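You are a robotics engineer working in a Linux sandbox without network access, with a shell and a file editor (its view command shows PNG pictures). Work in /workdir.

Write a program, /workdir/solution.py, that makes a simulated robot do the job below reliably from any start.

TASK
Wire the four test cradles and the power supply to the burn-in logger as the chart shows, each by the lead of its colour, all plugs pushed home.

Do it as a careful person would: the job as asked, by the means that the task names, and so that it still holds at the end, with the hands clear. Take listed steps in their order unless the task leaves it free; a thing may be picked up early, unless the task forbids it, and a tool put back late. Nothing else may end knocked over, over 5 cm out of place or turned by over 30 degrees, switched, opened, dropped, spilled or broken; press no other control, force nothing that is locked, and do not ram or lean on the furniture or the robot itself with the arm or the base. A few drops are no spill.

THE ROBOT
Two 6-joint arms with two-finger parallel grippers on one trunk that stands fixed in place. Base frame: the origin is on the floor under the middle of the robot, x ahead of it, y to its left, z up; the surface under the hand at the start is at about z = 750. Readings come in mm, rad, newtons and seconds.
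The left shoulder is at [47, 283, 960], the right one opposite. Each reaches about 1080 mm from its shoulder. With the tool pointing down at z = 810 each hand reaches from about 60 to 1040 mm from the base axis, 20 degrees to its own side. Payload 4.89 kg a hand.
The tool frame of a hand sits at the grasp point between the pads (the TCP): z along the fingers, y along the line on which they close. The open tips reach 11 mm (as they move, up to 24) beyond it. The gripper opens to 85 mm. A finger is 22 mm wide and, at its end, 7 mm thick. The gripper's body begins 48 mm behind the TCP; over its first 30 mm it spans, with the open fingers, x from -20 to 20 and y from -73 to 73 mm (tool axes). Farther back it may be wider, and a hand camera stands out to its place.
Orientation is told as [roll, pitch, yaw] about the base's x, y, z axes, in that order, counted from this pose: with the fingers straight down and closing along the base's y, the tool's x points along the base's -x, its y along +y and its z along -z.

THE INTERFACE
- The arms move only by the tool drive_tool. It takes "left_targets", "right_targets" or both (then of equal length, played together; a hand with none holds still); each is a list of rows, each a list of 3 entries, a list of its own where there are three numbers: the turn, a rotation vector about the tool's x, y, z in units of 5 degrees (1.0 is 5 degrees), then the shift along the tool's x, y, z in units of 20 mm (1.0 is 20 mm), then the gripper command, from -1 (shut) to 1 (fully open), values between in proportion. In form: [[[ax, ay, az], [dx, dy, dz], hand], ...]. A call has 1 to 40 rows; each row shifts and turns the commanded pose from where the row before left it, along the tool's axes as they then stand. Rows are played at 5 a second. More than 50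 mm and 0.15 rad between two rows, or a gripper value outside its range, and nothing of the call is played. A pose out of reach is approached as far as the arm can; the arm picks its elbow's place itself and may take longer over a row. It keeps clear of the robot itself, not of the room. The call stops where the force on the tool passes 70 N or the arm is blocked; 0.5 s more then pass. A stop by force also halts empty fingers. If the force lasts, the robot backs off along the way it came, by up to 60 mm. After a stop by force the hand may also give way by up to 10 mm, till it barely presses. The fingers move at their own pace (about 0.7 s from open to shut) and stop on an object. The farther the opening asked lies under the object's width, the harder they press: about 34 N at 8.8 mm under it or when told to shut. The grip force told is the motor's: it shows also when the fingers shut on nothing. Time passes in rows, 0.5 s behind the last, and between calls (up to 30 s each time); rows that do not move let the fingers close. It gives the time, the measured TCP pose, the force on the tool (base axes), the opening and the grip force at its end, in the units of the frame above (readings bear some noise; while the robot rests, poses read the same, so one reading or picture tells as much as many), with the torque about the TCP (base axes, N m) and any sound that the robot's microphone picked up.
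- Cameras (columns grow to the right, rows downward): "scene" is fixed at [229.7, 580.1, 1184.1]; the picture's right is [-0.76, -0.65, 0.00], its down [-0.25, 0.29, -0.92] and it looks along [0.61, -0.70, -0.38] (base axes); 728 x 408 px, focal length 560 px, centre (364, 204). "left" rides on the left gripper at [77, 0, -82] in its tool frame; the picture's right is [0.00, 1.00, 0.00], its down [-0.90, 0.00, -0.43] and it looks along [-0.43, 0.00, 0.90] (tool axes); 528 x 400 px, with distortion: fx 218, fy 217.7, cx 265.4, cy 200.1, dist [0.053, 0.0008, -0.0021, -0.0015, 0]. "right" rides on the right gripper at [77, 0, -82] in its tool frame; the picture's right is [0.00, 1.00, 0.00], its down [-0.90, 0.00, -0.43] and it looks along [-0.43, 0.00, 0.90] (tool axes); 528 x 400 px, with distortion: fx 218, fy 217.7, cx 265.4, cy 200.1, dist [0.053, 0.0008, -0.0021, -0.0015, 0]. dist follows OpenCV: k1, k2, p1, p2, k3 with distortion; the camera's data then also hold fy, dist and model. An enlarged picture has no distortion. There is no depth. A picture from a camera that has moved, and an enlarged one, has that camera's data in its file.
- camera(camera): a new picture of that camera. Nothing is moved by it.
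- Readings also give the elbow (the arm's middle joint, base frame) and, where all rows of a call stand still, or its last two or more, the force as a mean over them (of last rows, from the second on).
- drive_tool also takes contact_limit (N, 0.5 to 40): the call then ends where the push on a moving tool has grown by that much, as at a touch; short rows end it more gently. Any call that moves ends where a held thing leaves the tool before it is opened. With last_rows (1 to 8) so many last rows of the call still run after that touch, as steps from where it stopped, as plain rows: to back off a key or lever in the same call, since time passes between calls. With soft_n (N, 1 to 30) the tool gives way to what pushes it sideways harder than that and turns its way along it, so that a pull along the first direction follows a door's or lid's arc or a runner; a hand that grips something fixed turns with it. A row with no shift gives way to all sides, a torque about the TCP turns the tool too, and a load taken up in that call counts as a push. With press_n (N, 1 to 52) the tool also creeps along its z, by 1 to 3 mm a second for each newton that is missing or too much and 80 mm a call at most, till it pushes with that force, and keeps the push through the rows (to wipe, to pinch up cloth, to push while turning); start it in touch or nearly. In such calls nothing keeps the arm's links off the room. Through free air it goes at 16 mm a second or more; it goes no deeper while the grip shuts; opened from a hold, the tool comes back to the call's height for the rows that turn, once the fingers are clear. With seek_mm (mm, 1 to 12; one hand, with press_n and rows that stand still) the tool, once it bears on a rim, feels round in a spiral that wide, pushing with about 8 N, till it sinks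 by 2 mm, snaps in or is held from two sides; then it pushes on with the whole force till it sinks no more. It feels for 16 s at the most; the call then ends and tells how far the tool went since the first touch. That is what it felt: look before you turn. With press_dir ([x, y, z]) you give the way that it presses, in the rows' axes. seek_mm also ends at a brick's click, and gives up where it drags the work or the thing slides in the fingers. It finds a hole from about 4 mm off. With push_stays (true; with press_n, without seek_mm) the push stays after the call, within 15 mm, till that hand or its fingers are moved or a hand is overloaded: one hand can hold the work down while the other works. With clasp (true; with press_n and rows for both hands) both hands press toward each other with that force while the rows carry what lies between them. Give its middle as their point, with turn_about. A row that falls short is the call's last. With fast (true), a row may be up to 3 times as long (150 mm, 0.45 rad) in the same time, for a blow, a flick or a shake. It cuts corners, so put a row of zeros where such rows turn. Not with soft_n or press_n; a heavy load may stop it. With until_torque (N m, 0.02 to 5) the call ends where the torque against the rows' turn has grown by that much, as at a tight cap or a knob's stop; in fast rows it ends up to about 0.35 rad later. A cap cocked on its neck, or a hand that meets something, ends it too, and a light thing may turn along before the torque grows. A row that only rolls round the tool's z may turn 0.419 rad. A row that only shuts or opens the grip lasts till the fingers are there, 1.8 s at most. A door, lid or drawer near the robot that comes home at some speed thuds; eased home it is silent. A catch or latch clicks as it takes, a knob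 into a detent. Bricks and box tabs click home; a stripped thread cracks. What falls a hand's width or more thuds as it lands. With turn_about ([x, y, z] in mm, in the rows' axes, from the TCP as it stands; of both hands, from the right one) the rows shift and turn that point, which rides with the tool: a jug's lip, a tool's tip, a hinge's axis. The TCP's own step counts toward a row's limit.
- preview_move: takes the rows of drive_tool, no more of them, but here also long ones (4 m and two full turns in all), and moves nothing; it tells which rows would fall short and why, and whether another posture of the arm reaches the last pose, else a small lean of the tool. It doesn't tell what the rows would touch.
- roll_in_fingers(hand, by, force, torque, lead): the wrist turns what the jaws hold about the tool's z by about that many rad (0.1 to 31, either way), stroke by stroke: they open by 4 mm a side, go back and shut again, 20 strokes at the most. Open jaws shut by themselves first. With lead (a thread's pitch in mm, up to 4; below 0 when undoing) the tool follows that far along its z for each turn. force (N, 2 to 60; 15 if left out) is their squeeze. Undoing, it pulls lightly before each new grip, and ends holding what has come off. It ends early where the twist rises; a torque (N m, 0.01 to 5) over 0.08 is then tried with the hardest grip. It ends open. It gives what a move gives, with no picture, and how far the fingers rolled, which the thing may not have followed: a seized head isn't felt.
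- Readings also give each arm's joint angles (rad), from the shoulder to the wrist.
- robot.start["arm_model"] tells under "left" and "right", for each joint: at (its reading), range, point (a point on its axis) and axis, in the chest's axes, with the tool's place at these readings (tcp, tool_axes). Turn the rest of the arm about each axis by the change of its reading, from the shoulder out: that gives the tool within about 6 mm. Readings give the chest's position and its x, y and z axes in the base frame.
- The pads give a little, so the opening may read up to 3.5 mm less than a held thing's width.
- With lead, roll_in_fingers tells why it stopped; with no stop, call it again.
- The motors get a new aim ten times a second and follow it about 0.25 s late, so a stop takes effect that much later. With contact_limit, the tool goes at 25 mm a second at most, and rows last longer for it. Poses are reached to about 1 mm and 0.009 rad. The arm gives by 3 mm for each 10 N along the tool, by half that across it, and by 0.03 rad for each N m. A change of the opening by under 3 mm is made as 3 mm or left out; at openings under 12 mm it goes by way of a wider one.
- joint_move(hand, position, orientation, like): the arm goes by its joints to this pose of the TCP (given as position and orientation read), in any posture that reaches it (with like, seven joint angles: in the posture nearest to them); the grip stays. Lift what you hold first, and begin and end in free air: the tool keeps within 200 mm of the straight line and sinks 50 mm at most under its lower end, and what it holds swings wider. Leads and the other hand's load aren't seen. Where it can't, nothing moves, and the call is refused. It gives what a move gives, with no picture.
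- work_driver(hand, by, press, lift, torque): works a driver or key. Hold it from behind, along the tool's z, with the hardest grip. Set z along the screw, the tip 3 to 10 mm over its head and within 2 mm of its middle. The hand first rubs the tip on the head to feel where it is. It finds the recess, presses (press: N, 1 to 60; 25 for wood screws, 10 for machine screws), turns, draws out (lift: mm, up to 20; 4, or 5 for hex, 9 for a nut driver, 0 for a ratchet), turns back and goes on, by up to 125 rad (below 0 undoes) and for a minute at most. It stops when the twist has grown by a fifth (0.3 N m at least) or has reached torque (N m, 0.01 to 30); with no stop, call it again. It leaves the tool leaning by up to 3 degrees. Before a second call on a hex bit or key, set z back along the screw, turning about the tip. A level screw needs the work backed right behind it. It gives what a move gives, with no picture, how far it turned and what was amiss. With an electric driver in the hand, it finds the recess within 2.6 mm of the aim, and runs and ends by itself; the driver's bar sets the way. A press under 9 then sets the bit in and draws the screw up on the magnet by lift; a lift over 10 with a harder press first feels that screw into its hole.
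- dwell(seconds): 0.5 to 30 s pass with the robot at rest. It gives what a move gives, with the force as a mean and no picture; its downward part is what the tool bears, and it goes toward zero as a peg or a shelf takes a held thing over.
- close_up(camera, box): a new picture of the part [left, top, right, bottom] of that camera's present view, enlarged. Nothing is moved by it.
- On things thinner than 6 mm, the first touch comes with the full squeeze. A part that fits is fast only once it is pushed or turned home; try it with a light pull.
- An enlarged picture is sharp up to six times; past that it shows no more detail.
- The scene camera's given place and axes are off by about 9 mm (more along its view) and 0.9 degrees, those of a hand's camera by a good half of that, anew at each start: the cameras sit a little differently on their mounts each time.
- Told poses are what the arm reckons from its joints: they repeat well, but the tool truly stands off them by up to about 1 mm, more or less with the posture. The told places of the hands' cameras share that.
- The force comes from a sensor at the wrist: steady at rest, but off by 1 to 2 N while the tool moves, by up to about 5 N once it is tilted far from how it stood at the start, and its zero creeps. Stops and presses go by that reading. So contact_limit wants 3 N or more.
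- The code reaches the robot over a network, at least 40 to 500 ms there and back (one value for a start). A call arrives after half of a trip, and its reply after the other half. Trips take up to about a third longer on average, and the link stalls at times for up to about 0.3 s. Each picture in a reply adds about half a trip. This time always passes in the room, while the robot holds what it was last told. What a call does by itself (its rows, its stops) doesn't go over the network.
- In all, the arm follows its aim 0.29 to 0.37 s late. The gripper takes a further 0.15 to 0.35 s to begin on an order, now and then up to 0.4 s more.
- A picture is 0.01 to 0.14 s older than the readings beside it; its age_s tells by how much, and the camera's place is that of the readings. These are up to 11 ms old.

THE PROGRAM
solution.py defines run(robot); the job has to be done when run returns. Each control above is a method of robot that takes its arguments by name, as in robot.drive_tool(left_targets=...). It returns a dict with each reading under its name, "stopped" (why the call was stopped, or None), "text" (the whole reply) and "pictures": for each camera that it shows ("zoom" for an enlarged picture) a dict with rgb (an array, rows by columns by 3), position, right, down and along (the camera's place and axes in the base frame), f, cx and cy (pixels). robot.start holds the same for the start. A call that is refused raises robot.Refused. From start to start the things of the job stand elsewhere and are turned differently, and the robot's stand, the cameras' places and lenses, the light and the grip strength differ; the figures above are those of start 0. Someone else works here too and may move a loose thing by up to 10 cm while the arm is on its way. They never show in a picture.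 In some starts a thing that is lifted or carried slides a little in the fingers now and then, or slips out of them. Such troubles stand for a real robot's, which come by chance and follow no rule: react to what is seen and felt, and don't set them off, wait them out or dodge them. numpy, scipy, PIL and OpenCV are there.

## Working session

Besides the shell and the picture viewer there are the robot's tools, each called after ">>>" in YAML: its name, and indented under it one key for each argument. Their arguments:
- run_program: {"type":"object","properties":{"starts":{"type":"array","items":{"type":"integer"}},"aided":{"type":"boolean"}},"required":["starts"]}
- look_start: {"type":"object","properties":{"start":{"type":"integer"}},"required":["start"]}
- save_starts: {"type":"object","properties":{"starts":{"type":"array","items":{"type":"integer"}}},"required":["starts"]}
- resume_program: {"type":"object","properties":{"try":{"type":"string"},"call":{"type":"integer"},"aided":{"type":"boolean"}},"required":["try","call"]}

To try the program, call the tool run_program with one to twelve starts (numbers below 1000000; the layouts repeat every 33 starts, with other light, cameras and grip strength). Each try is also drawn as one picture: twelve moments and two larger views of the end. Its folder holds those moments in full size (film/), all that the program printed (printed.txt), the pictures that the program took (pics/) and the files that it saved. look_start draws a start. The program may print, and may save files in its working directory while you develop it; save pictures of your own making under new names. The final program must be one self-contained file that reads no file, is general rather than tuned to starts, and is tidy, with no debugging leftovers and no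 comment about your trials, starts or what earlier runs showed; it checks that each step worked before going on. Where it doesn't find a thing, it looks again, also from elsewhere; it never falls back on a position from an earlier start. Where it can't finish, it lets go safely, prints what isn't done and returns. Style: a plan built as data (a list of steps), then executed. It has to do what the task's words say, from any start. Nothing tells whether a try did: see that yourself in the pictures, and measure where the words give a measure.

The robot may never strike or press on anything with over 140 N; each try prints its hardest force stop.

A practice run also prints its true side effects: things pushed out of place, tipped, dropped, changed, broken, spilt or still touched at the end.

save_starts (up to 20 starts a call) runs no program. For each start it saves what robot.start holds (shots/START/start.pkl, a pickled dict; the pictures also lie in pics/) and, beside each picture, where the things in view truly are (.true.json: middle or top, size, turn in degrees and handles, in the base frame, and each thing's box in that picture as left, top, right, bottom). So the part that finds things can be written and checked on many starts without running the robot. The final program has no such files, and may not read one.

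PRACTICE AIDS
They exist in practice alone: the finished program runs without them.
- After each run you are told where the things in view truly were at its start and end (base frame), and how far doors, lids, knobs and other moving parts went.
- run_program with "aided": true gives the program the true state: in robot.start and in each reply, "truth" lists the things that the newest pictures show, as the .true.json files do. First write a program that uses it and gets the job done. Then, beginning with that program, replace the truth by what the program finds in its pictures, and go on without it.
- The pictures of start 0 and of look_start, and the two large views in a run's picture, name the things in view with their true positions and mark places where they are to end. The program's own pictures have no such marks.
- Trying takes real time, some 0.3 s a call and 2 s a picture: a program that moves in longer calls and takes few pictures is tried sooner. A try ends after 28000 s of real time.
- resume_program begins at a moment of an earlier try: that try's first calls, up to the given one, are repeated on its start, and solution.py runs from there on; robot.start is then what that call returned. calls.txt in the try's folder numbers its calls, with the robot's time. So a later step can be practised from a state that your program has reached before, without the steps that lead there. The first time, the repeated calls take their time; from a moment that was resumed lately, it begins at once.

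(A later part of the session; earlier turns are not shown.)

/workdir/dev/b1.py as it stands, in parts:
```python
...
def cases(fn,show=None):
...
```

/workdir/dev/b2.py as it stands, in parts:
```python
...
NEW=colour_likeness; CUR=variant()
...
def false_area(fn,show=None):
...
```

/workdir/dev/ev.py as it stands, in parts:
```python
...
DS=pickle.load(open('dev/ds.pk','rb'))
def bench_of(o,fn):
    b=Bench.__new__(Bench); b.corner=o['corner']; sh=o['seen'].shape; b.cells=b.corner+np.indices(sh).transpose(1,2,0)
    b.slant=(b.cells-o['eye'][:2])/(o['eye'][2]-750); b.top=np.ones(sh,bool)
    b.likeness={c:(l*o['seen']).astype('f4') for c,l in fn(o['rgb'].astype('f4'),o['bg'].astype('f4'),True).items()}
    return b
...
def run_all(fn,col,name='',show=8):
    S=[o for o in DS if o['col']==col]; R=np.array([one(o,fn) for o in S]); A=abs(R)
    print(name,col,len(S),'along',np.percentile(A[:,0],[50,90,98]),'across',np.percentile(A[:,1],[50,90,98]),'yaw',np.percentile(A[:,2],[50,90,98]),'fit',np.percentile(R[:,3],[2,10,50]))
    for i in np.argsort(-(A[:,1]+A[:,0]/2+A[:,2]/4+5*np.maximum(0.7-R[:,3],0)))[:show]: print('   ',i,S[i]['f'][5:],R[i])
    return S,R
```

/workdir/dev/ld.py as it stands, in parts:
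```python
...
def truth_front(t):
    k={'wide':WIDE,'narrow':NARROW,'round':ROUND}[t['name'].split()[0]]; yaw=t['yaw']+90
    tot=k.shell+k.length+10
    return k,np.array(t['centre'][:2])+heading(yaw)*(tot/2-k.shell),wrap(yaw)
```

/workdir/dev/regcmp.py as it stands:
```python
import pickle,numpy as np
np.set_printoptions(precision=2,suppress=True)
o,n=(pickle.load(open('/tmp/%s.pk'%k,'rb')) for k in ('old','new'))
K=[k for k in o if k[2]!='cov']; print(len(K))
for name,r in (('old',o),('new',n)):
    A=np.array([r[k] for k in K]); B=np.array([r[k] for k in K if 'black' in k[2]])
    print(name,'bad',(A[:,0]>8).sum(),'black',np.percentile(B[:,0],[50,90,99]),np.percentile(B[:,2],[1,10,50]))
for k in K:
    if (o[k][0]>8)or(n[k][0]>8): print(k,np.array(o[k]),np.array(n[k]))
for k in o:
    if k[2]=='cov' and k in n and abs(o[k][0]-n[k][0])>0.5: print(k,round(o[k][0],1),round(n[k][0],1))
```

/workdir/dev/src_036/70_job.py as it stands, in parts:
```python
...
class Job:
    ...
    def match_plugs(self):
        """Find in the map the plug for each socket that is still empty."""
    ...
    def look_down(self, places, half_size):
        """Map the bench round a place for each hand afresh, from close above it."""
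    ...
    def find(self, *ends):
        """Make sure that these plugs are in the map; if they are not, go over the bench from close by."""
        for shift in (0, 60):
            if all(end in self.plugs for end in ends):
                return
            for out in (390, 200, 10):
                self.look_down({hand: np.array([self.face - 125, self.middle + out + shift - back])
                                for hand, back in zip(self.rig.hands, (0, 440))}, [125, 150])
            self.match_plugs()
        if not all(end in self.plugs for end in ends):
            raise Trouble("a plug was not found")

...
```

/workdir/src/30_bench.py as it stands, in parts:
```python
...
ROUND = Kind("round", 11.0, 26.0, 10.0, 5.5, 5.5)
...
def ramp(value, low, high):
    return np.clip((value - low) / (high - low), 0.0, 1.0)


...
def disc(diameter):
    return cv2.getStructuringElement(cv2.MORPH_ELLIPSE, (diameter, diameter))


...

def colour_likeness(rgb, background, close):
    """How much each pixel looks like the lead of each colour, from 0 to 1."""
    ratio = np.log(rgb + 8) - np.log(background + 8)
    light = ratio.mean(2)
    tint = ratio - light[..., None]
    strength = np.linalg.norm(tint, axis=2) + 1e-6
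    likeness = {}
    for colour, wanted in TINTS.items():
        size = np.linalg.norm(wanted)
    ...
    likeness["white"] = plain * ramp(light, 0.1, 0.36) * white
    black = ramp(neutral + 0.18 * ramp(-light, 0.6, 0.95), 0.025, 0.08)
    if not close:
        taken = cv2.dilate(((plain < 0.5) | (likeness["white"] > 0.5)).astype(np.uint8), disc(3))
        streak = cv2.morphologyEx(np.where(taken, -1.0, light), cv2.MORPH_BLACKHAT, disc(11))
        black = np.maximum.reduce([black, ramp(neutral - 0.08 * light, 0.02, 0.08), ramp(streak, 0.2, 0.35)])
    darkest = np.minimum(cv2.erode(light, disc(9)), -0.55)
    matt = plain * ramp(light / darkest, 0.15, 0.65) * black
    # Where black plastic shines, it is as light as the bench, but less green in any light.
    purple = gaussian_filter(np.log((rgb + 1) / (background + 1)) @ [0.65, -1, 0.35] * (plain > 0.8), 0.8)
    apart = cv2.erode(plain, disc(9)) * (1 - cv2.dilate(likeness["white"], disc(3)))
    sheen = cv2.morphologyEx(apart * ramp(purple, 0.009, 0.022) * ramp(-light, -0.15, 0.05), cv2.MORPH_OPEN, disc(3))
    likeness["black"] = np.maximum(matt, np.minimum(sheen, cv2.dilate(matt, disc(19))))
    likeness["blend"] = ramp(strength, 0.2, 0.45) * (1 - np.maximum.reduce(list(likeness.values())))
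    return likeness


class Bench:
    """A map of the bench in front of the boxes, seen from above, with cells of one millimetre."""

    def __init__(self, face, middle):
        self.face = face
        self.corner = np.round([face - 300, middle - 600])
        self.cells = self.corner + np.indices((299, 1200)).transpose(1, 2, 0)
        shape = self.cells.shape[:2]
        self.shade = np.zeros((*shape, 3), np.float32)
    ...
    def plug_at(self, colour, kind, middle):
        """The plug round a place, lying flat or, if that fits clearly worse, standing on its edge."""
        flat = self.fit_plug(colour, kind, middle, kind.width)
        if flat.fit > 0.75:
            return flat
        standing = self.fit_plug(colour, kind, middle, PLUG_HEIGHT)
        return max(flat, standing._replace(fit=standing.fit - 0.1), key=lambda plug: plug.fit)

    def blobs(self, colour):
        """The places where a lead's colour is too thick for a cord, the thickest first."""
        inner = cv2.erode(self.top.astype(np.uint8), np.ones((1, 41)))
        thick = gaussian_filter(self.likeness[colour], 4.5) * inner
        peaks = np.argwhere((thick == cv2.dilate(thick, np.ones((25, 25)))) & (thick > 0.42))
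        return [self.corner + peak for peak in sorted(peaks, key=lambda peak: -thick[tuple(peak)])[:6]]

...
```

```bash
cd /workdir; python -c "
exec(open('dev/b2.py').read())
exec(open('dev/ev.py').read().split('\n',1)[1])
for name,fn in (('cur',CUR),('new',NEW)):
    F=[]
    for o in DS:
        if o['col']!='white': continue
        b=bench_of(o,fn); k,front,yaw=truth_front(o['t'])
        F.append(max([b.plug_at('black',ROUND,x).fit for x in b.blobs('black') if np.linalg.norm(x-front)<14],default=0))
    F=np.array(F); print(name,(F>0).sum(),(F>0.4).sum(),(F>0.45).sum(),np.sort(F)[-8:])
"; sleep 240; ls -la /tmp/new.pk; cat /tmp/reg.log; pgrep -f dev/reg.py; python dev/regcmp.py
```

```text
cur 9 9 5 [0.44 0.44 0.44 0.46 0.46 0.47 0.48 0.5 ]
new 85 84 60 [0.5  0.5  0.5  0.5  0.51 0.51 0.52 0.52]
-rw-r--r-- 1 agent agent 355590 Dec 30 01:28 /tmp/new.pk
14078
1818
old bad 8 black [1.63 2.93 4.21] [0.67 0.74 0.82]
new bad 8 black [1.64 2.9  4.1 ] [0.64 0.73 0.83]
('026_start261', 6, 'wide blue plug', 5) [999 999   0] [999 999   0]
('026_start248', 3, 'wide yellow plug', 6) [ 25.52 178.5    0.87] [ 25.52 178.5    0.87]
('026_start248', 6, 'wide yellow plug', 6) [313.8  120.5    0.69] [313.8  120.5    0.69]
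('026_start248', 6, 'narrow yellow plug', 7) [329.45  43.     0.74] [329.45  43.     0.74]
('026_start248', 10, 'wide yellow plug', 6) [291.65  24.5    0.7 ] [291.65  24.5    0.7 ]
('026_start248', 10, 'narrow yellow plug', 7) [298.09  22.     0.8 ] [298.09  22.     0.8 ]
('023_start242', 6, 'round black plug', 1) [ 29.39 172.5    0.63] [ 29.3  174.     0.62]
('019_start178', 6, 'wide red plug', 3) [ 26.53 180.     0.89] [ 26.53 180.     0.89]
('024_start422', 0, 'cov', 'red/black') 2.7 0.3
('024_start422', 0, 'cov', 'blue/black') 0.7 0.0
('024_start422', 0, 'cov', 'black/red') 9.5 7.9
('024_start422', 0, 'cov', 'black/blue') 7.8 8.7
('024_start389', 0, 'cov', 'black/red') 6.8 8.0
('024_start389', 0, 'cov', 'black/blue') 8.5 9.6
('024_start356', 0, 'cov', 'red/black') 0.5 0.0
('024_start290', 0, 'cov', 'red/black') 1.3 0.3
('024_start290', 0, 'cov', 'black/red') 7.8 6.8
('024_start290', 0, 'cov', 'black/blue') 9.3 10.1
('023_start257', 0, 'cov', 'black/blue') 7.3 8.0
('023_start257', 3, 'cov', 'red/blue') 12.5 11.9
('023_start240', 0, 'cov', 'blue/black') 13.9 14.4
('021_start224', 0, 'cov', 'black/red') 6.5 7.3
('021_start216', 0, 'cov', 'red/black') 20.6 21.1
('021_start207', 0, 'cov', 'blue/black') 12.4 14.2
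('019_start191', 0, 'cov', 'black/red') 8.5 9.5
('019_start180', 0, 'cov', 'red/black') 0.0 8.0
```

```bash
cd /workdir; pkill -f dev/reg.py; cat >> dev/b2.py <<'E'
NSRC=open('/workdir/src/30_bench.py').read(); NSRC=NSRC[NSRC.index('def colour_likeness'):NSRC.index('class Bench')]
def nvariant(*subs):
    s=NSRC
    for a,b in subs:
        assert a in s,a; s=s.replace(a,b)
    g=dict(globals()); exec(s,g); return g['colour_likeness']
def false_fit(fn):
    F=[]
    for o in DS:
        if o['col']!='white': continue
        b=bench_of(o,fn); k,front,yaw=truth_front(o['t'])
        F.append(max([b.plug_at('black',ROUND,x).fit for x in b.blobs('black') if np.linalg.norm(x-front)<14],default=0))
    F=np.array(F); print('false fits',(F>0).sum(),(F>0.4).sum(),(F>0.45).sum(),np.sort(F)[-8:])
E
python -c "
exec(open('dev/b2.py').read())
exec(open('dev/ev.py').read().split('\n',1)[1])
W=('cv2.dilate(likeness[\"white\"], disc(3))','cv2.dilate(cv2.erode(likeness[\"white\"], disc(9)), disc(33))')
M=('cv2.dilate(matt, disc(19))','cv2.dilate(cv2.erode(matt, disc(3)), disc(23))')
M2=('cv2.dilate(matt, disc(19))','cv2.dilate(matt * ramp(-light, 0.55, 0.7), disc(21))')
for name,fn in (('W',nvariant(W)),('M',nvariant(M)),('M2',nvariant(M2))):
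    print(name); cases(fn); false_fit(fn); false_area(fn); run_all(fn,'black','',0)
"
```

```text
W
30:(877,266,88 0.79) 120:(877,270,88 0.69) 123:(877,267,88 0.51) 133:(876,268,89 0.59) 200:(878,269,90 0.77) 201:(862,-197,-90 0.82) 331:(878,271,88 0.60) 572:(876,224,81 0.82) 745:(877,224,80 0.80) 749:(876,225,81 0.56) 752:(876,225,80 0.60) 758:(877,224,80 0.58) 761:(875,225,82 0.68) 909:(877,224,80 0.83)
false fits 9 9 5 [0.44 0.44 0.44 0.46 0.46 0.47 0.48 0.5 ]
false area [ 0.    0.    3.   34.32 87.  ] [412 473 413 327 447 526 497 137]
 black 317 along [0.5  1.2  1.53] across [0.5  1.25 1.65] yaw [0.5 1.5 2.5] fit [0.69 0.75 0.84]
M
30:(877,266,88 0.79) 120:(877,270,88 0.69) 123:(877,267,89 0.49) 133:(876,268,88 0.57) 200:(878,269,90 0.71) 201:(862,-197,-88 0.73) 331:(877,272,89 0.56) 572:(876,224,80 0.80) 745:(877,224,80 0.78) 749:(876,225,82 0.55) 752:(876,225,80 0.58) 758:(877,224,80 0.59) 761:(876,225,81 0.67) 909:(877,224,80 0.81)
false fits 22 21 11 [0.46 0.46 0.46 0.48 0.48 0.49 0.5  0.51]
false area [ 0.    0.    1.   20.66 78.  ] [377 473 413 447 526 166  28 497]
 black 317 along [0.47 1.02 1.31] across [0.51 1.25 1.64] yaw [0.5 1.5 2.5] fit [0.7  0.75 0.85]
M2
30:(877,266,88 0.79) 120:(877,270,88 0.68) 123:(877,267,88 0.50) 133:(876,269,90 0.58) 200:(878,269,90 0.77) 201:(862,-197,-89 0.81) 331:(878,271,88 0.60) 572:(876,224,83 0.81) 745:(877,224,80 0.77) 749:(876,225,82 0.57) 752:(876,223,80 0.55) 758:(877,224,80 0.57) 761:(876,225,81 0.68) 909:(877,224,81 0.81)
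false fits 39 38 26 [0.47 0.47 0.48 0.48 0.48 0.49 0.49 0.5 ]
false area [ 0.    1.   21.   43.22 79.  ] [377 137 180 617 312 304 189 631]
 black 317 along [0.48 1.02 1.31] across [0.51 1.25 1.64] yaw [0.5 1.5 2.5] fit [0.7  0.76 0.85]
```

```bash
cd /workdir; python - <<'E'
f='src/30_bench.py'; s=open(f).read()
a=s.index('    # Where black plastic shines'); b=s.index('    likeness["blend"]')
s=s[:a]+'''    glossy = sheen(rgb, background, plain, likeness["white"]) * ramp(-light, -0.15, 0.05)
    likeness["black"] = np.maximum(matt, np.minimum(glossy, cv2.dilate(matt, disc(19))))
'''+s[b:]
s=s.replace('''def colour_likeness(''','''def sheen(rgb, background, plain, white):
    """How much each pixel looks like shining black plastic: as light as the bench, but less green in any light."""
    purple = gaussian_filter(np.log((rgb + 1) / (background + 1)) @ [0.65, -1, 0.35] * (plain > 0.8), 0.8)
    # The bench right beside a coloured lead looks the same, and so does a white plug's shell.
    apart = cv2.erode(plain, disc(9)) * (1 - cv2.dilate(cv2.erode(white, disc(9)), disc(33)))
    return cv2.morphologyEx(apart * ramp(purple, 0.009, 0.022), cv2.MORPH_OPEN, disc(3))


def colour_likeness(''')
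open(f,'w').write(s)
E
sed -n 72,118p src/30_bench.py
cp /tmp/new.pk /tmp/old.pk; rm /tmp/new.pk
(python dev/reg.py /workdir/src/ /tmp/new.pk > /tmp/reg.log 2>&1 &)
python -c "
exec(open('dev/b2.py').read().split('NSRC=')[0]); exec('def false_fit'+open('dev/b2.py').read().split('def false_fit')[1])
exec(open('dev/ev.py').read().split('\n',1)[1])
cases(NEW); false_fit(NEW); false_area(NEW,'v/a.png'); run_all(NEW,'black','',4)
"; while pgrep -f dev/reg.py >/dev/null && [ $SECONDS -lt 540 ]; do sleep 5; done; ls /tmp/new.pk && python dev/regcmp.py
```

```text
    """The picture as it would look without the leads."""
    cast = bluishness(rgb)
    coloured = (abs(cast - np.median(cast[seen])) > 0.5).astype(np.uint8)
    plain = seen & (cv2.dilate(coloured, disc(5)) == 0)
    nearest = distance_transform_edt(~plain, return_distances=False, return_indices=True)
    mirrored = np.clip(2 * nearest - np.indices(seen.shape), 0, np.reshape(seen.shape, (2, 1, 1)) - 1)
    source = np.where(plain[tuple(mirrored)], mirrored, nearest)
    return cv2.medianBlur(rgb[tuple(source)].astype(np.uint8), 51).astype(np.float32)


def sheen(rgb, background, plain, white):
    """How much each pixel looks like shining black plastic: as light as the bench, but less green in any light."""
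    purple = gaussian_filter(np.log((rgb + 1) / (background + 1)) @ [0.65, -1, 0.35] * (plain > 0.8), 0.8)
    # The bench right beside a coloured lead looks the same, and so does a white plug's shell.
    apart = cv2.erode(plain, disc(9)) * (1 - cv2.dilate(cv2.erode(white, disc(9)), disc(33)))
    return cv2.morphologyEx(apart * ramp(purple, 0.009, 0.022), cv2.MORPH_OPEN, disc(3))


def colour_likeness(rgb, background, close):
    """How much each pixel looks like the lead of each colour, from 0 to 1."""
    ratio = np.log(rgb + 8) - np.log(background + 8)
    light = ratio.mean(2)
    tint = ratio - light[..., None]
    strength = np.linalg.norm(tint, axis=2) + 1e-6
    likeness = {}
    for colour, wanted in TINTS.items():
        size = np.linalg.norm(wanted)
        share = tint @ wanted / size
        likeness[colour] = ramp(share / size, 0.15, 0.8) * ramp(share / strength, 0.8, 0.9)
    plain = 1 - cv2.dilate(ramp(strength, 0.2, 0.35), disc(3))
    # Shadows keep the bench's bluish cast, which black and white plastic do not have.
    neutral = gaussian_filter((bluishness(background) - bluishness(rgb)) * (plain > 0.8), 0.6)
    white = np.maximum(ramp(neutral, -0.02, 0.06), ramp(rgb.min(2), 215, 240))
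    likeness["white"] = plain * ramp(light, 0.1, 0.36) * white
    black = ramp(neutral + 0.18 * ramp(-light, 0.6, 0.95), 0.025, 0.08)
    if not close:
        taken = cv2.dilate(((plain < 0.5) | (likeness["white"] > 0.5)).astype(np.uint8), disc(3))
        streak = cv2.morphologyEx(np.where(taken, -1.0, light), cv2.MORPH_BLACKHAT, disc(11))
        black = np.maximum.reduce([black, ramp(neutral - 0.08 * light, 0.02, 0.08), ramp(streak, 0.2, 0.35)])
    darkest = np.minimum(cv2.erode(light, disc(9)), -0.55)
    matt = plain * ramp(light / darkest, 0.15, 0.65) * black
    glossy = sheen(rgb, background, plain, likeness["white"]) * ramp(-light, -0.15, 0.05)
    likeness["black"] = np.maximum(matt, np.minimum(glossy, cv2.dilate(matt, disc(19))))
    likeness["blend"] = ramp(strength, 0.2, 0.45) * (1 - np.maximum.reduce(list(likeness.values())))
    return likeness


30:(876,266,90 0.78) 120:(876,270,90 0.69) 123:(876,267,89 0.52) 133:(876,268,89 0.58) 200:(878,269,90 0.76) 201:(862,-197,-90 0.82) 331:(878,271,88 0.60) 572:(876,224,81 0.81) 745:(877,224,80 0.80) 749:(876,225,81 0.56) 752:(876,225,80 0.60) 758:(877,224,80 0.59) 761:(875,225,82 0.68) 909:(877,224,80 0.82)
false fits 9 9 5 [0.44 0.44 0.44 0.46 0.46 0.47 0.48 0.5 ]
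false area [ 1.    6.   14.1  44.66 91.  ] [412 473 413 377 327 447 497 526]
 black 317 along [0.48 1.17 1.51] across [0.5  1.23 1.77] yaw [0.5 2.  3. ] fit [0.68 0.74 0.83]
    9 015_start41/p210_look_closely_r.pk [-0.51 -0.17 15.5   0.83]
    286 028_start202/p190_look_closely_l.pk [-0.33 -1.79 -2.5   0.69]
    212 024_start310/p138_look_closely_r.pk [-1.07  1.96  0.5   0.76]
    203 024_start277/p138_look_closely_r.pk [0.76 1.23 3.   0.66]ls: cannot access '/tmp/new.pk': No such file or directory
```

```bash
cd /workdir; pkill -f dev/reg.py; python - <<'E'
f='src/30_bench.py'; s=open(f).read()
a=s.index('def sheen('); b=s.index('def colour_likeness(')
s=s[:a]+'''def sheen(rgb, background, plain, white):
    """How much each pixel looks like shining black plastic: as light as the bench, but less green in any light."""
    ratio = np.log((rgb + 1) / (background + 1))
    purple = gaussian_filter(ratio @ [0.65, -1, 0.35] * (plain > 0.8), 0.8)
    # The bench right beside a coloured lead looks the same, and so does a white plug's shell.
    apart = cv2.erode(plain, disc(9)) * (1 - cv2.dilate(cv2.erode(white, disc(9)), disc(33)))
    likeness = apart * ramp(purple, 0.009, 0.022) * ramp(-ratio.mean(2), -0.15, 0.05)
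    return cv2.morphologyEx(likeness, cv2.MORPH_OPEN, disc(3))


'''+s[b:]
s=s.replace('''    glossy = sheen(rgb, background, plain, likeness["white"]) * ramp(-light, -0.15, 0.05)
    likeness["black"] = np.maximum(matt, np.minimum(glossy, cv2.dilate(matt, disc(19))))
''','''    glossy = np.minimum(sheen(rgb, background, plain, likeness["white"]), cv2.dilate(matt, disc(19)))
    likeness["black"] = np.maximum(matt, glossy)
''')
open(f,'w').write(s)
E
(python dev/reg.py /workdir/src/ /tmp/new.pk > /tmp/reg.log 2>&1 &)
python -c "
exec(open('dev/b2.py').read().split('NSRC=')[0]); exec('def false_fit'+open('dev/b2.py').read().split('def false_fit')[1])
exec(open('dev/ev.py').read().split('\n',1)[1])
cases(NEW); false_fit(NEW); false_area(NEW,'v/a.png'); run_all(NEW,'black','',4)
"; while pgrep -f dev/reg.py >/dev/null && [ $SECONDS -lt 560 ]; do sleep 5; done; ls /tmp/new.pk && python dev/regcmp.py
```

```text
30:(877,266,88 0.79) 120:(877,270,88 0.69) 123:(877,267,88 0.51) 133:(876,268,89 0.59) 200:(878,269,90 0.77) 201:(862,-197,-90 0.82) 331:(878,271,88 0.60) 572:(876,224,81 0.82) 745:(877,224,80 0.80) 749:(876,225,81 0.56) 752:(876,225,80 0.60) 758:(877,224,80 0.58) 761:(875,225,82 0.68) 909:(877,224,80 0.83)
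false fits 9 9 5 [0.44 0.44 0.44 0.46 0.46 0.47 0.48 0.5 ]
false area [ 0.   0.   3.  34.1 86. ] [412 473 413 327 447 526 497 137]
 black 317 along [0.5  1.2  1.53] across [0.5  1.25 1.65] yaw [0.5 1.5 2.5] fit [0.69 0.75 0.85]
    9 015_start41/p210_look_closely_r.pk [-0.51 -0.17 15.5   0.84]
    182 023_start241/p149_look_closely_r.pk [ 1.72 -1.17 -2.    0.86]
    135 021_start215/p144_look_closely_r.pk [0.77 1.86 1.   0.81]
    146 021_start224/p381_look_closely_l.pk [-0.    2.    1.5   0.78]ls: cannot access '/tmp/new.pk': No such file or directory
```

```bash
cd /workdir; while pgrep -f 'python dev/reg.py' >/dev/null && [ ! -f /tmp/new.pk ] && [ $SECONDS -lt 560 ]; do sleep 5; done; cat /tmp/reg.log; ps aux | grep reg.py | head; ls /tmp/new.pk && python dev/regcmp.py
```

```text
agent    14209  0.0  0.0   4320  2640 ?        S    03:19   0:00 grep reg.pyls: cannot access '/tmp/new.pk': No such file or directory
```

```bash
cd /workdir; for i in $(seq 110); do [ -f /tmp/new.pk ] && break; sleep 5; done; cat /tmp/reg.log; sleep 2; python dev/regcmp.py
```

```text
1818
old bad 8 black [1.64 2.9  4.1 ] [0.64 0.73 0.83]
new bad 8 black [1.69 2.94 4.19] [0.65 0.71 0.82]
('026_start261', 6, 'wide blue plug', 5) [999 999   0] [999 999   0]
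('026_start248', 3, 'wide yellow plug', 6) [ 25.52 178.5    0.87] [ 25.52 178.5    0.87]
('026_start248', 6, 'wide yellow plug', 6) [313.8  120.5    0.69] [313.8  120.5    0.69]
('026_start248', 6, 'narrow yellow plug', 7) [329.45  43.     0.74] [329.45  43.     0.74]
('026_start248', 10, 'wide yellow plug', 6) [291.65  24.5    0.7 ] [291.65  24.5    0.7 ]
('026_start248', 10, 'narrow yellow plug', 7) [298.09  22.     0.8 ] [298.09  22.     0.8 ]
('023_start242', 6, 'round black plug', 1) [ 29.3  174.     0.62] [ 29.32 172.     0.63]
('019_start178', 6, 'wide red plug', 3) [ 26.53 180.     0.89] [ 26.53 180.     0.89]
('026_start252', 6, 'cov', 'red/black') 1.2 1.9
('026_start248', 6, 'cov', 'white/yellow') 28.6 27.6
('024_start422', 0, 'cov', 'black/red') 7.9 8.6
('024_start422', 0, 'cov', 'black/blue') 8.7 8.2
('024_start356', 0, 'cov', 'black/red') 7.8 8.7
('024_start290', 0, 'cov', 'black/red') 6.8 5.8
('024_start290', 0, 'cov', 'black/blue') 10.1 9.5
('021_start207', 0, 'cov', 'blue/black') 14.2 13.4
('019_start191', 0, 'cov', 'red/black') 0.8 0.1
('019_start191', 0, 'cov', 'black/red') 9.5 10.5
('019_start191', 0, 'cov', 'black/blue') 8.2 10.0
('019_start180', 0, 'cov', 'red/black') 8.0 8.5
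```

```bash
cd /workdir; python - <<'E'
f='src/70_job.py'; s=open(f).read()
old=s[s.index('        for shift in (0, 60):\n            if all(end in self.plugs'):s.index('        if not all(end in self.plugs for end in ends):')]
new='''        for out in (390, 200, 10, 450, 260, 70):
            if all(end in self.plugs for end in ends):
                return
            self.look_down({hand: np.array([self.face - 125, self.middle + out - back])
                            for hand, back in zip(self.rig.hands, (0, 440))}, [125, 150])
            self.match_plugs()
'''
open(f,'w').write(s.replace(old,new))
E
diff -r dev/src_036 src; cat src/*.py > solution.py; python -c "import solution"; awk 'length>120' solution.py; mkdir dev/src_039; cp src/*.py dev/src_039/; md5sum solution.py
```

```text
diff -r dev/src_036/30_bench.py src/30_bench.py
81a82,91
> def sheen(rgb, background, plain, white):
>     """How much each pixel looks like shining black plastic: as light as the bench, but less green in any light."""
>     ratio = np.log((rgb + 1) / (background + 1))
>     purple = gaussian_filter(ratio @ [0.65, -1, 0.35] * (plain > 0.8), 0.8)
>     # The bench right beside a coloured lead looks the same, and so does a white plug's shell.
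>     apart = cv2.erode(plain, disc(9)) * (1 - cv2.dilate(cv2.erode(white, disc(9)), disc(33)))
>     likeness = apart * ramp(purple, 0.009, 0.022) * ramp(-ratio.mean(2), -0.15, 0.05)
>     return cv2.morphologyEx(likeness, cv2.MORPH_OPEN, disc(3))
> 
> 
104c114,116
<     likeness["black"] = plain * ramp(light / darkest, 0.15, 0.65) * black
---
>     matt = plain * ramp(light / darkest, 0.15, 0.65) * black
>     glossy = np.minimum(sheen(rgb, background, plain, likeness["white"]), cv2.dilate(matt, disc(19)))
>     likeness["black"] = np.maximum(matt, glossy)
diff -r dev/src_036/70_job.py src/70_job.py
146c146
<         for shift in (0, 60):
---
>         for out in (390, 200, 10, 450, 260, 70):
149,151c149,150
<             for out in (390, 200, 10):
<                 self.look_down({hand: np.array([self.face - 125, self.middle + out + shift - back])
<                                 for hand, back in zip(self.rig.hands, (0, 440))}, [125, 150])
---
>             self.look_down({hand: np.array([self.face - 125, self.middle + out - back])
>                             for hand, back in zip(self.rig.hands, (0, 440))}, [125, 150])
83812ee993269b559cef794e62bb9b9e  solution.py
```

>>> run_program:
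  starts: [536,519,603]

```text
start 536: the program ran to its end; ended at 825 s after 382 calls; force stops 0; side effects: none; picture: runs/039_start536/film.png
truly, at the start (base frame, mm): black lead middle [874.0, 36.0, 752.0]; round black plug middle [878.0, 258.0, 754.0], turned -1.0 degrees; round black plug middle [871.0, -186.0, 754.0], turned 179.0 degrees; red lead middle [851.0, -61.0, 752.0]; narrow red plug middle [859.0, 159.0, 754.0], turned 1.0 degrees; wide red plug middle [834.0, -282.0, 754.0], turned 175.0 degrees; blue lead middle [790.0, 7.0, 752.0]; narrow blue plug middle [797.0, 228.0, 754.0], turned -2.0 degrees; wide blue plug middle [782.0, -214.0, 754.0], turned 178.0 degrees; yellow lead middle [752.0, -218.0, 753.0]; wide yellow plug middle [693.0, -7.0, 754.0], turned 14.0 degrees; narrow yellow plug middle [796.0, -432.0, 754.0], turned -165.0 degrees; white lead middle [724.0, -5.0, 752.0]; wide white plug middle [714.0, 214.0, 754.0], turned -2.0 degrees; narrow white plug middle [710.0, -221.0, 754.0], turned -180.0 degrees
truly, at the end (base frame, mm): black lead middle [807.0, 107.0, 770.0]; round black plug middle [892.0, 260.0, 792.0], turned -90.0 degrees; round black plug middle [892.0, -45.0, 792.0], turned -90.0 degrees; red lead middle [802.0, 14.0, 769.0]; narrow red plug middle [890.0, 160.0, 792.0], turned -90.0 degrees; wide red plug middle [891.0, -128.0, 792.0], turned -90.0 degrees; blue lead middle [780.0, -23.0, 770.0]; narrow blue plug middle [890.0, 54.0, 792.0], turned -90.0 degrees; wide blue plug middle [891.0, -89.0, 792.0], turned -90.0 degrees; yellow lead middle [777.0, -251.0, 770.0]; wide yellow plug middle [891.0, -206.0, 792.0], turned -90.0 degrees; narrow yellow plug middle [890.0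, -305.0, 791.0], turned -90.0 degrees; white lead middle [791.0, -288.0, 770.0]; wide white plug middle [891.0, -167.0, 792.0], turned -90.0 degrees; narrow white plug middle [890.0, -410.0, 792.0], turned -90.0 degrees; scroll wheel middle [971.0, 160.0, 830.0], turned to -0.0 degrees (shut 0.0, open 360.0)
truly, parts that move: scroll wheel turns from 0 (shut) to 360 (open) degrees: -0 at the start, -0 to -0 on the way, -0 at the end; right mouse button turns from 0 (shut) to 1 (open) degrees: -0 at the start, -0 to -0 on the way, -0 at the end; left mouse button turns from 0 (shut) to 1 (open) degrees: -0 at the start, -0 to -0 on the way, -0 at the end; yellow thumb button slides from 0 (shut) to 1 (open) mm: -0 at the start, -0 to -0 on the way, -0 at the end

start 519: the program ran to its end; ended at 839 s after 403 calls; force stops 0; side effects: none; picture: runs/039_start519/film.png
truly, at the start (base frame, mm): black lead middle [805.0, 123.0, 753.0]; round black plug middle [805.0, 345.0, 754.0], turned 0.0 degrees; round black plug middle [824.0, -97.0, 755.0], turned -167.0 degrees; red lead middle [810.0, 42.0, 752.0]; narrow red plug middle [818.0, 262.0, 754.0], turned -2.0 degrees; wide red plug middle [799.0, -180.0, 754.0], turned 178.0 degrees; blue lead middle [730.0, 71.0, 752.0]; narrow blue plug middle [713.0, 290.0, 754.0], turned 4.0 degrees; wide blue plug middle [745.0, -150.0, 754.0], turned -176.0 degrees; yellow lead middle [709.0, -165.0, 752.0]; wide yellow plug middle [717.0, 56.0, 754.0], turned -2.0 degrees; narrow yellow plug middle [701.0, -385.0, 754.0], turned 178.0 degrees; white lead middle [670.0, 105.0, 752.0]; wide white plug middle [653.0, 326.0, 754.0], turned 4.0 degrees; narrow white plug middle [688.0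, -115.0, 754.0], turned -176.0 degrees; scroll wheel middle [920.0, -205.0, 830.0], turned to -0.0 degrees (shut 0.0, open 360.0)
truly, at the end (base frame, mm): black lead middle [757.0, 199.0, 769.0]; round black plug middle [842.0, 360.0, 792.0], turned -90.0 degrees; round black plug middle [842.0, 55.0, 792.0], turned -90.0 degrees; red lead middle [752.0, 114.0, 769.0]; narrow red plug middle [840.0, 259.0, 792.0], turned -90.0 degrees; wide red plug middle [841.0, -28.0, 792.0], turned -90.0 degrees; blue lead middle [730.0, 77.0, 770.0]; narrow blue plug middle [840.0, 154.0, 792.0], turned -90.0 degrees; wide blue plug middle [841.0, 10.0, 792.0], turned -90.0 degrees; yellow lead middle [727.0, -152.0, 771.0]; wide yellow plug middle [841.0, -106.0, 792.0], turned -90.0 degrees; narrow yellow plug middle [840.0, -205.0, 792.0], turned -90.0 degrees; white lead middle [741.0, -188.0, 770.0]; wide white plug middle [841.0, -67.0, 792.0], turned -90.0 degrees; narrow white plug middle [840.0, -310.0, 792.0], turned -90.0 degrees; scroll wheel middle [920.0, -205.0, 830.0], turned to -0.0 degrees (shut 0.0, open 360.0)
truly, parts that move: scroll wheel turns from 0 (shut) to 360 (open) degrees: -0 at the start, -0 to -0 on the way, -0 at the end; right mouse button turns from 0 (shut) to 1 (open) degrees: -0 at the start, -0 to -0 on the way, -0 at the end; left mouse button turns from 0 (shut) to 1 (open) degrees: -0 at the start, -0 to -0 on the way, -0 at the end; yellow thumb button slides from 0 (shut) to 1 (open) mm: -0 at the start, -0 to -0 on the way, -0 at the end
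setback with the black lead: the plug was held back

start 603: the program ran to its end; ended at 737 s after 378 calls; force stops 0; side effects: none; picture: runs/039_start603/film.png
truly, at the start (base frame, mm): black lead middle [787.0, 165.0, 752.0]; round black plug middle [789.0, 386.0, 754.0], turned -1.0 degrees; round black plug middle [786.0, -54.0, 754.0], turned -170.0 degrees; red lead middle [762.0, 12.0, 753.0]; narrow red plug middle [756.0, 232.0, 754.0], turned 1.0 degrees; wide red plug middle [766.0, -210.0, 754.0], turned -178.0 degrees; blue lead middle [792.0, 73.0, 753.0]; narrow blue plug middle [773.0, 292.0, 754.0], turned 5.0 degrees; wide blue plug middle [807.0, -148.0, 754.0], turned -176.0 degrees; yellow lead middle [765.0, -114.0, 752.0]; wide yellow plug middle [705.0, 100.0, 754.0], turned 15.0 degrees; narrow yellow plug middle [825.0, -326.0, 754.0], turned -164.0 degrees; white lead middle [698.0, -41.0, 752.0]; wide white plug middle [673.0, 179.0, 754.0], turned 7.0 degrees; narrow white plug middle [724.0, -260.0, 754.0], turned -173.0 degrees; scroll wheel middle [920.0, -260.0, 830.0], turned to -0.0 degrees (shut 0.0, open 360.0)
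truly, at the end (base frame, mm): black lead middle [758.0, 257.0, 770.0]; round black plug middle [842.0, 410.0, 792.0], turned -90.0 degrees; round black plug middle [842.0, 105.0, 792.0], turned -90.0 degrees; red lead middle [752.0, 164.0, 769.0]; narrow red plug middle [840.0, 310.0, 792.0], turned -90.0 degrees; wide red plug middle [841.0, 22.0, 792.0], turned -90.0 degrees; blue lead middle [730.0, 127.0, 770.0]; narrow blue plug middle [840.0, 205.0, 792.0], turned -90.0 degrees; wide blue plug middle [841.0, 60.0, 792.0], turned -90.0 degrees; yellow lead middle [727.0, -101.0, 771.0]; wide yellow plug middle [841.0, -56.0, 792.0], turned -90.0 degrees; narrow yellow plug middle [840.0, -155.0, 792.0], turned -90.0 degrees; white lead middle [741.0, -137.0, 770.0]; wide white plug middle [841.0, -17.0, 792.0], turned -90.0 degrees; narrow white plug middle [840.0, -260.0, 792.0], turned -90.0 degrees; scroll wheel middle [920.0, -155.0, 830.0], turned to -0.0 degrees (shut 0.0, open 360.0)
truly, parts that move: scroll wheel turns from 0 (shut) to 360 (open) degrees: -0 at the start, -0 to -0 on the way, -0 at the end; right mouse button turns from 0 (shut) to 1 (open) degrees: -0 at the start, -0 to -0 on the way, -0 at the end; left mouse button turns from 0 (shut) to 1 (open) degrees: -0 at the start, -0 to -0 on the way, -0 at the end; yellow thumb button slides from 0 (shut) to 1 (open) mm: -0 at the start, -0 to -0 on the way, -0 at the end
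```

```bash
cd /workdir; md5sum solution.py; cat src/*.py | md5sum; ls -d runs/039_* runs/04* 2>/dev/null; ls runs | grep -E 'start5(4[7-9]|[5-9][0-9])$'
```

```text
83812ee993269b559cef794e62bb9b9e  solution.py
83812ee993269b559cef794e62bb9b9e  -
runs/039_start519
runs/039_start536
runs/039_start603
```

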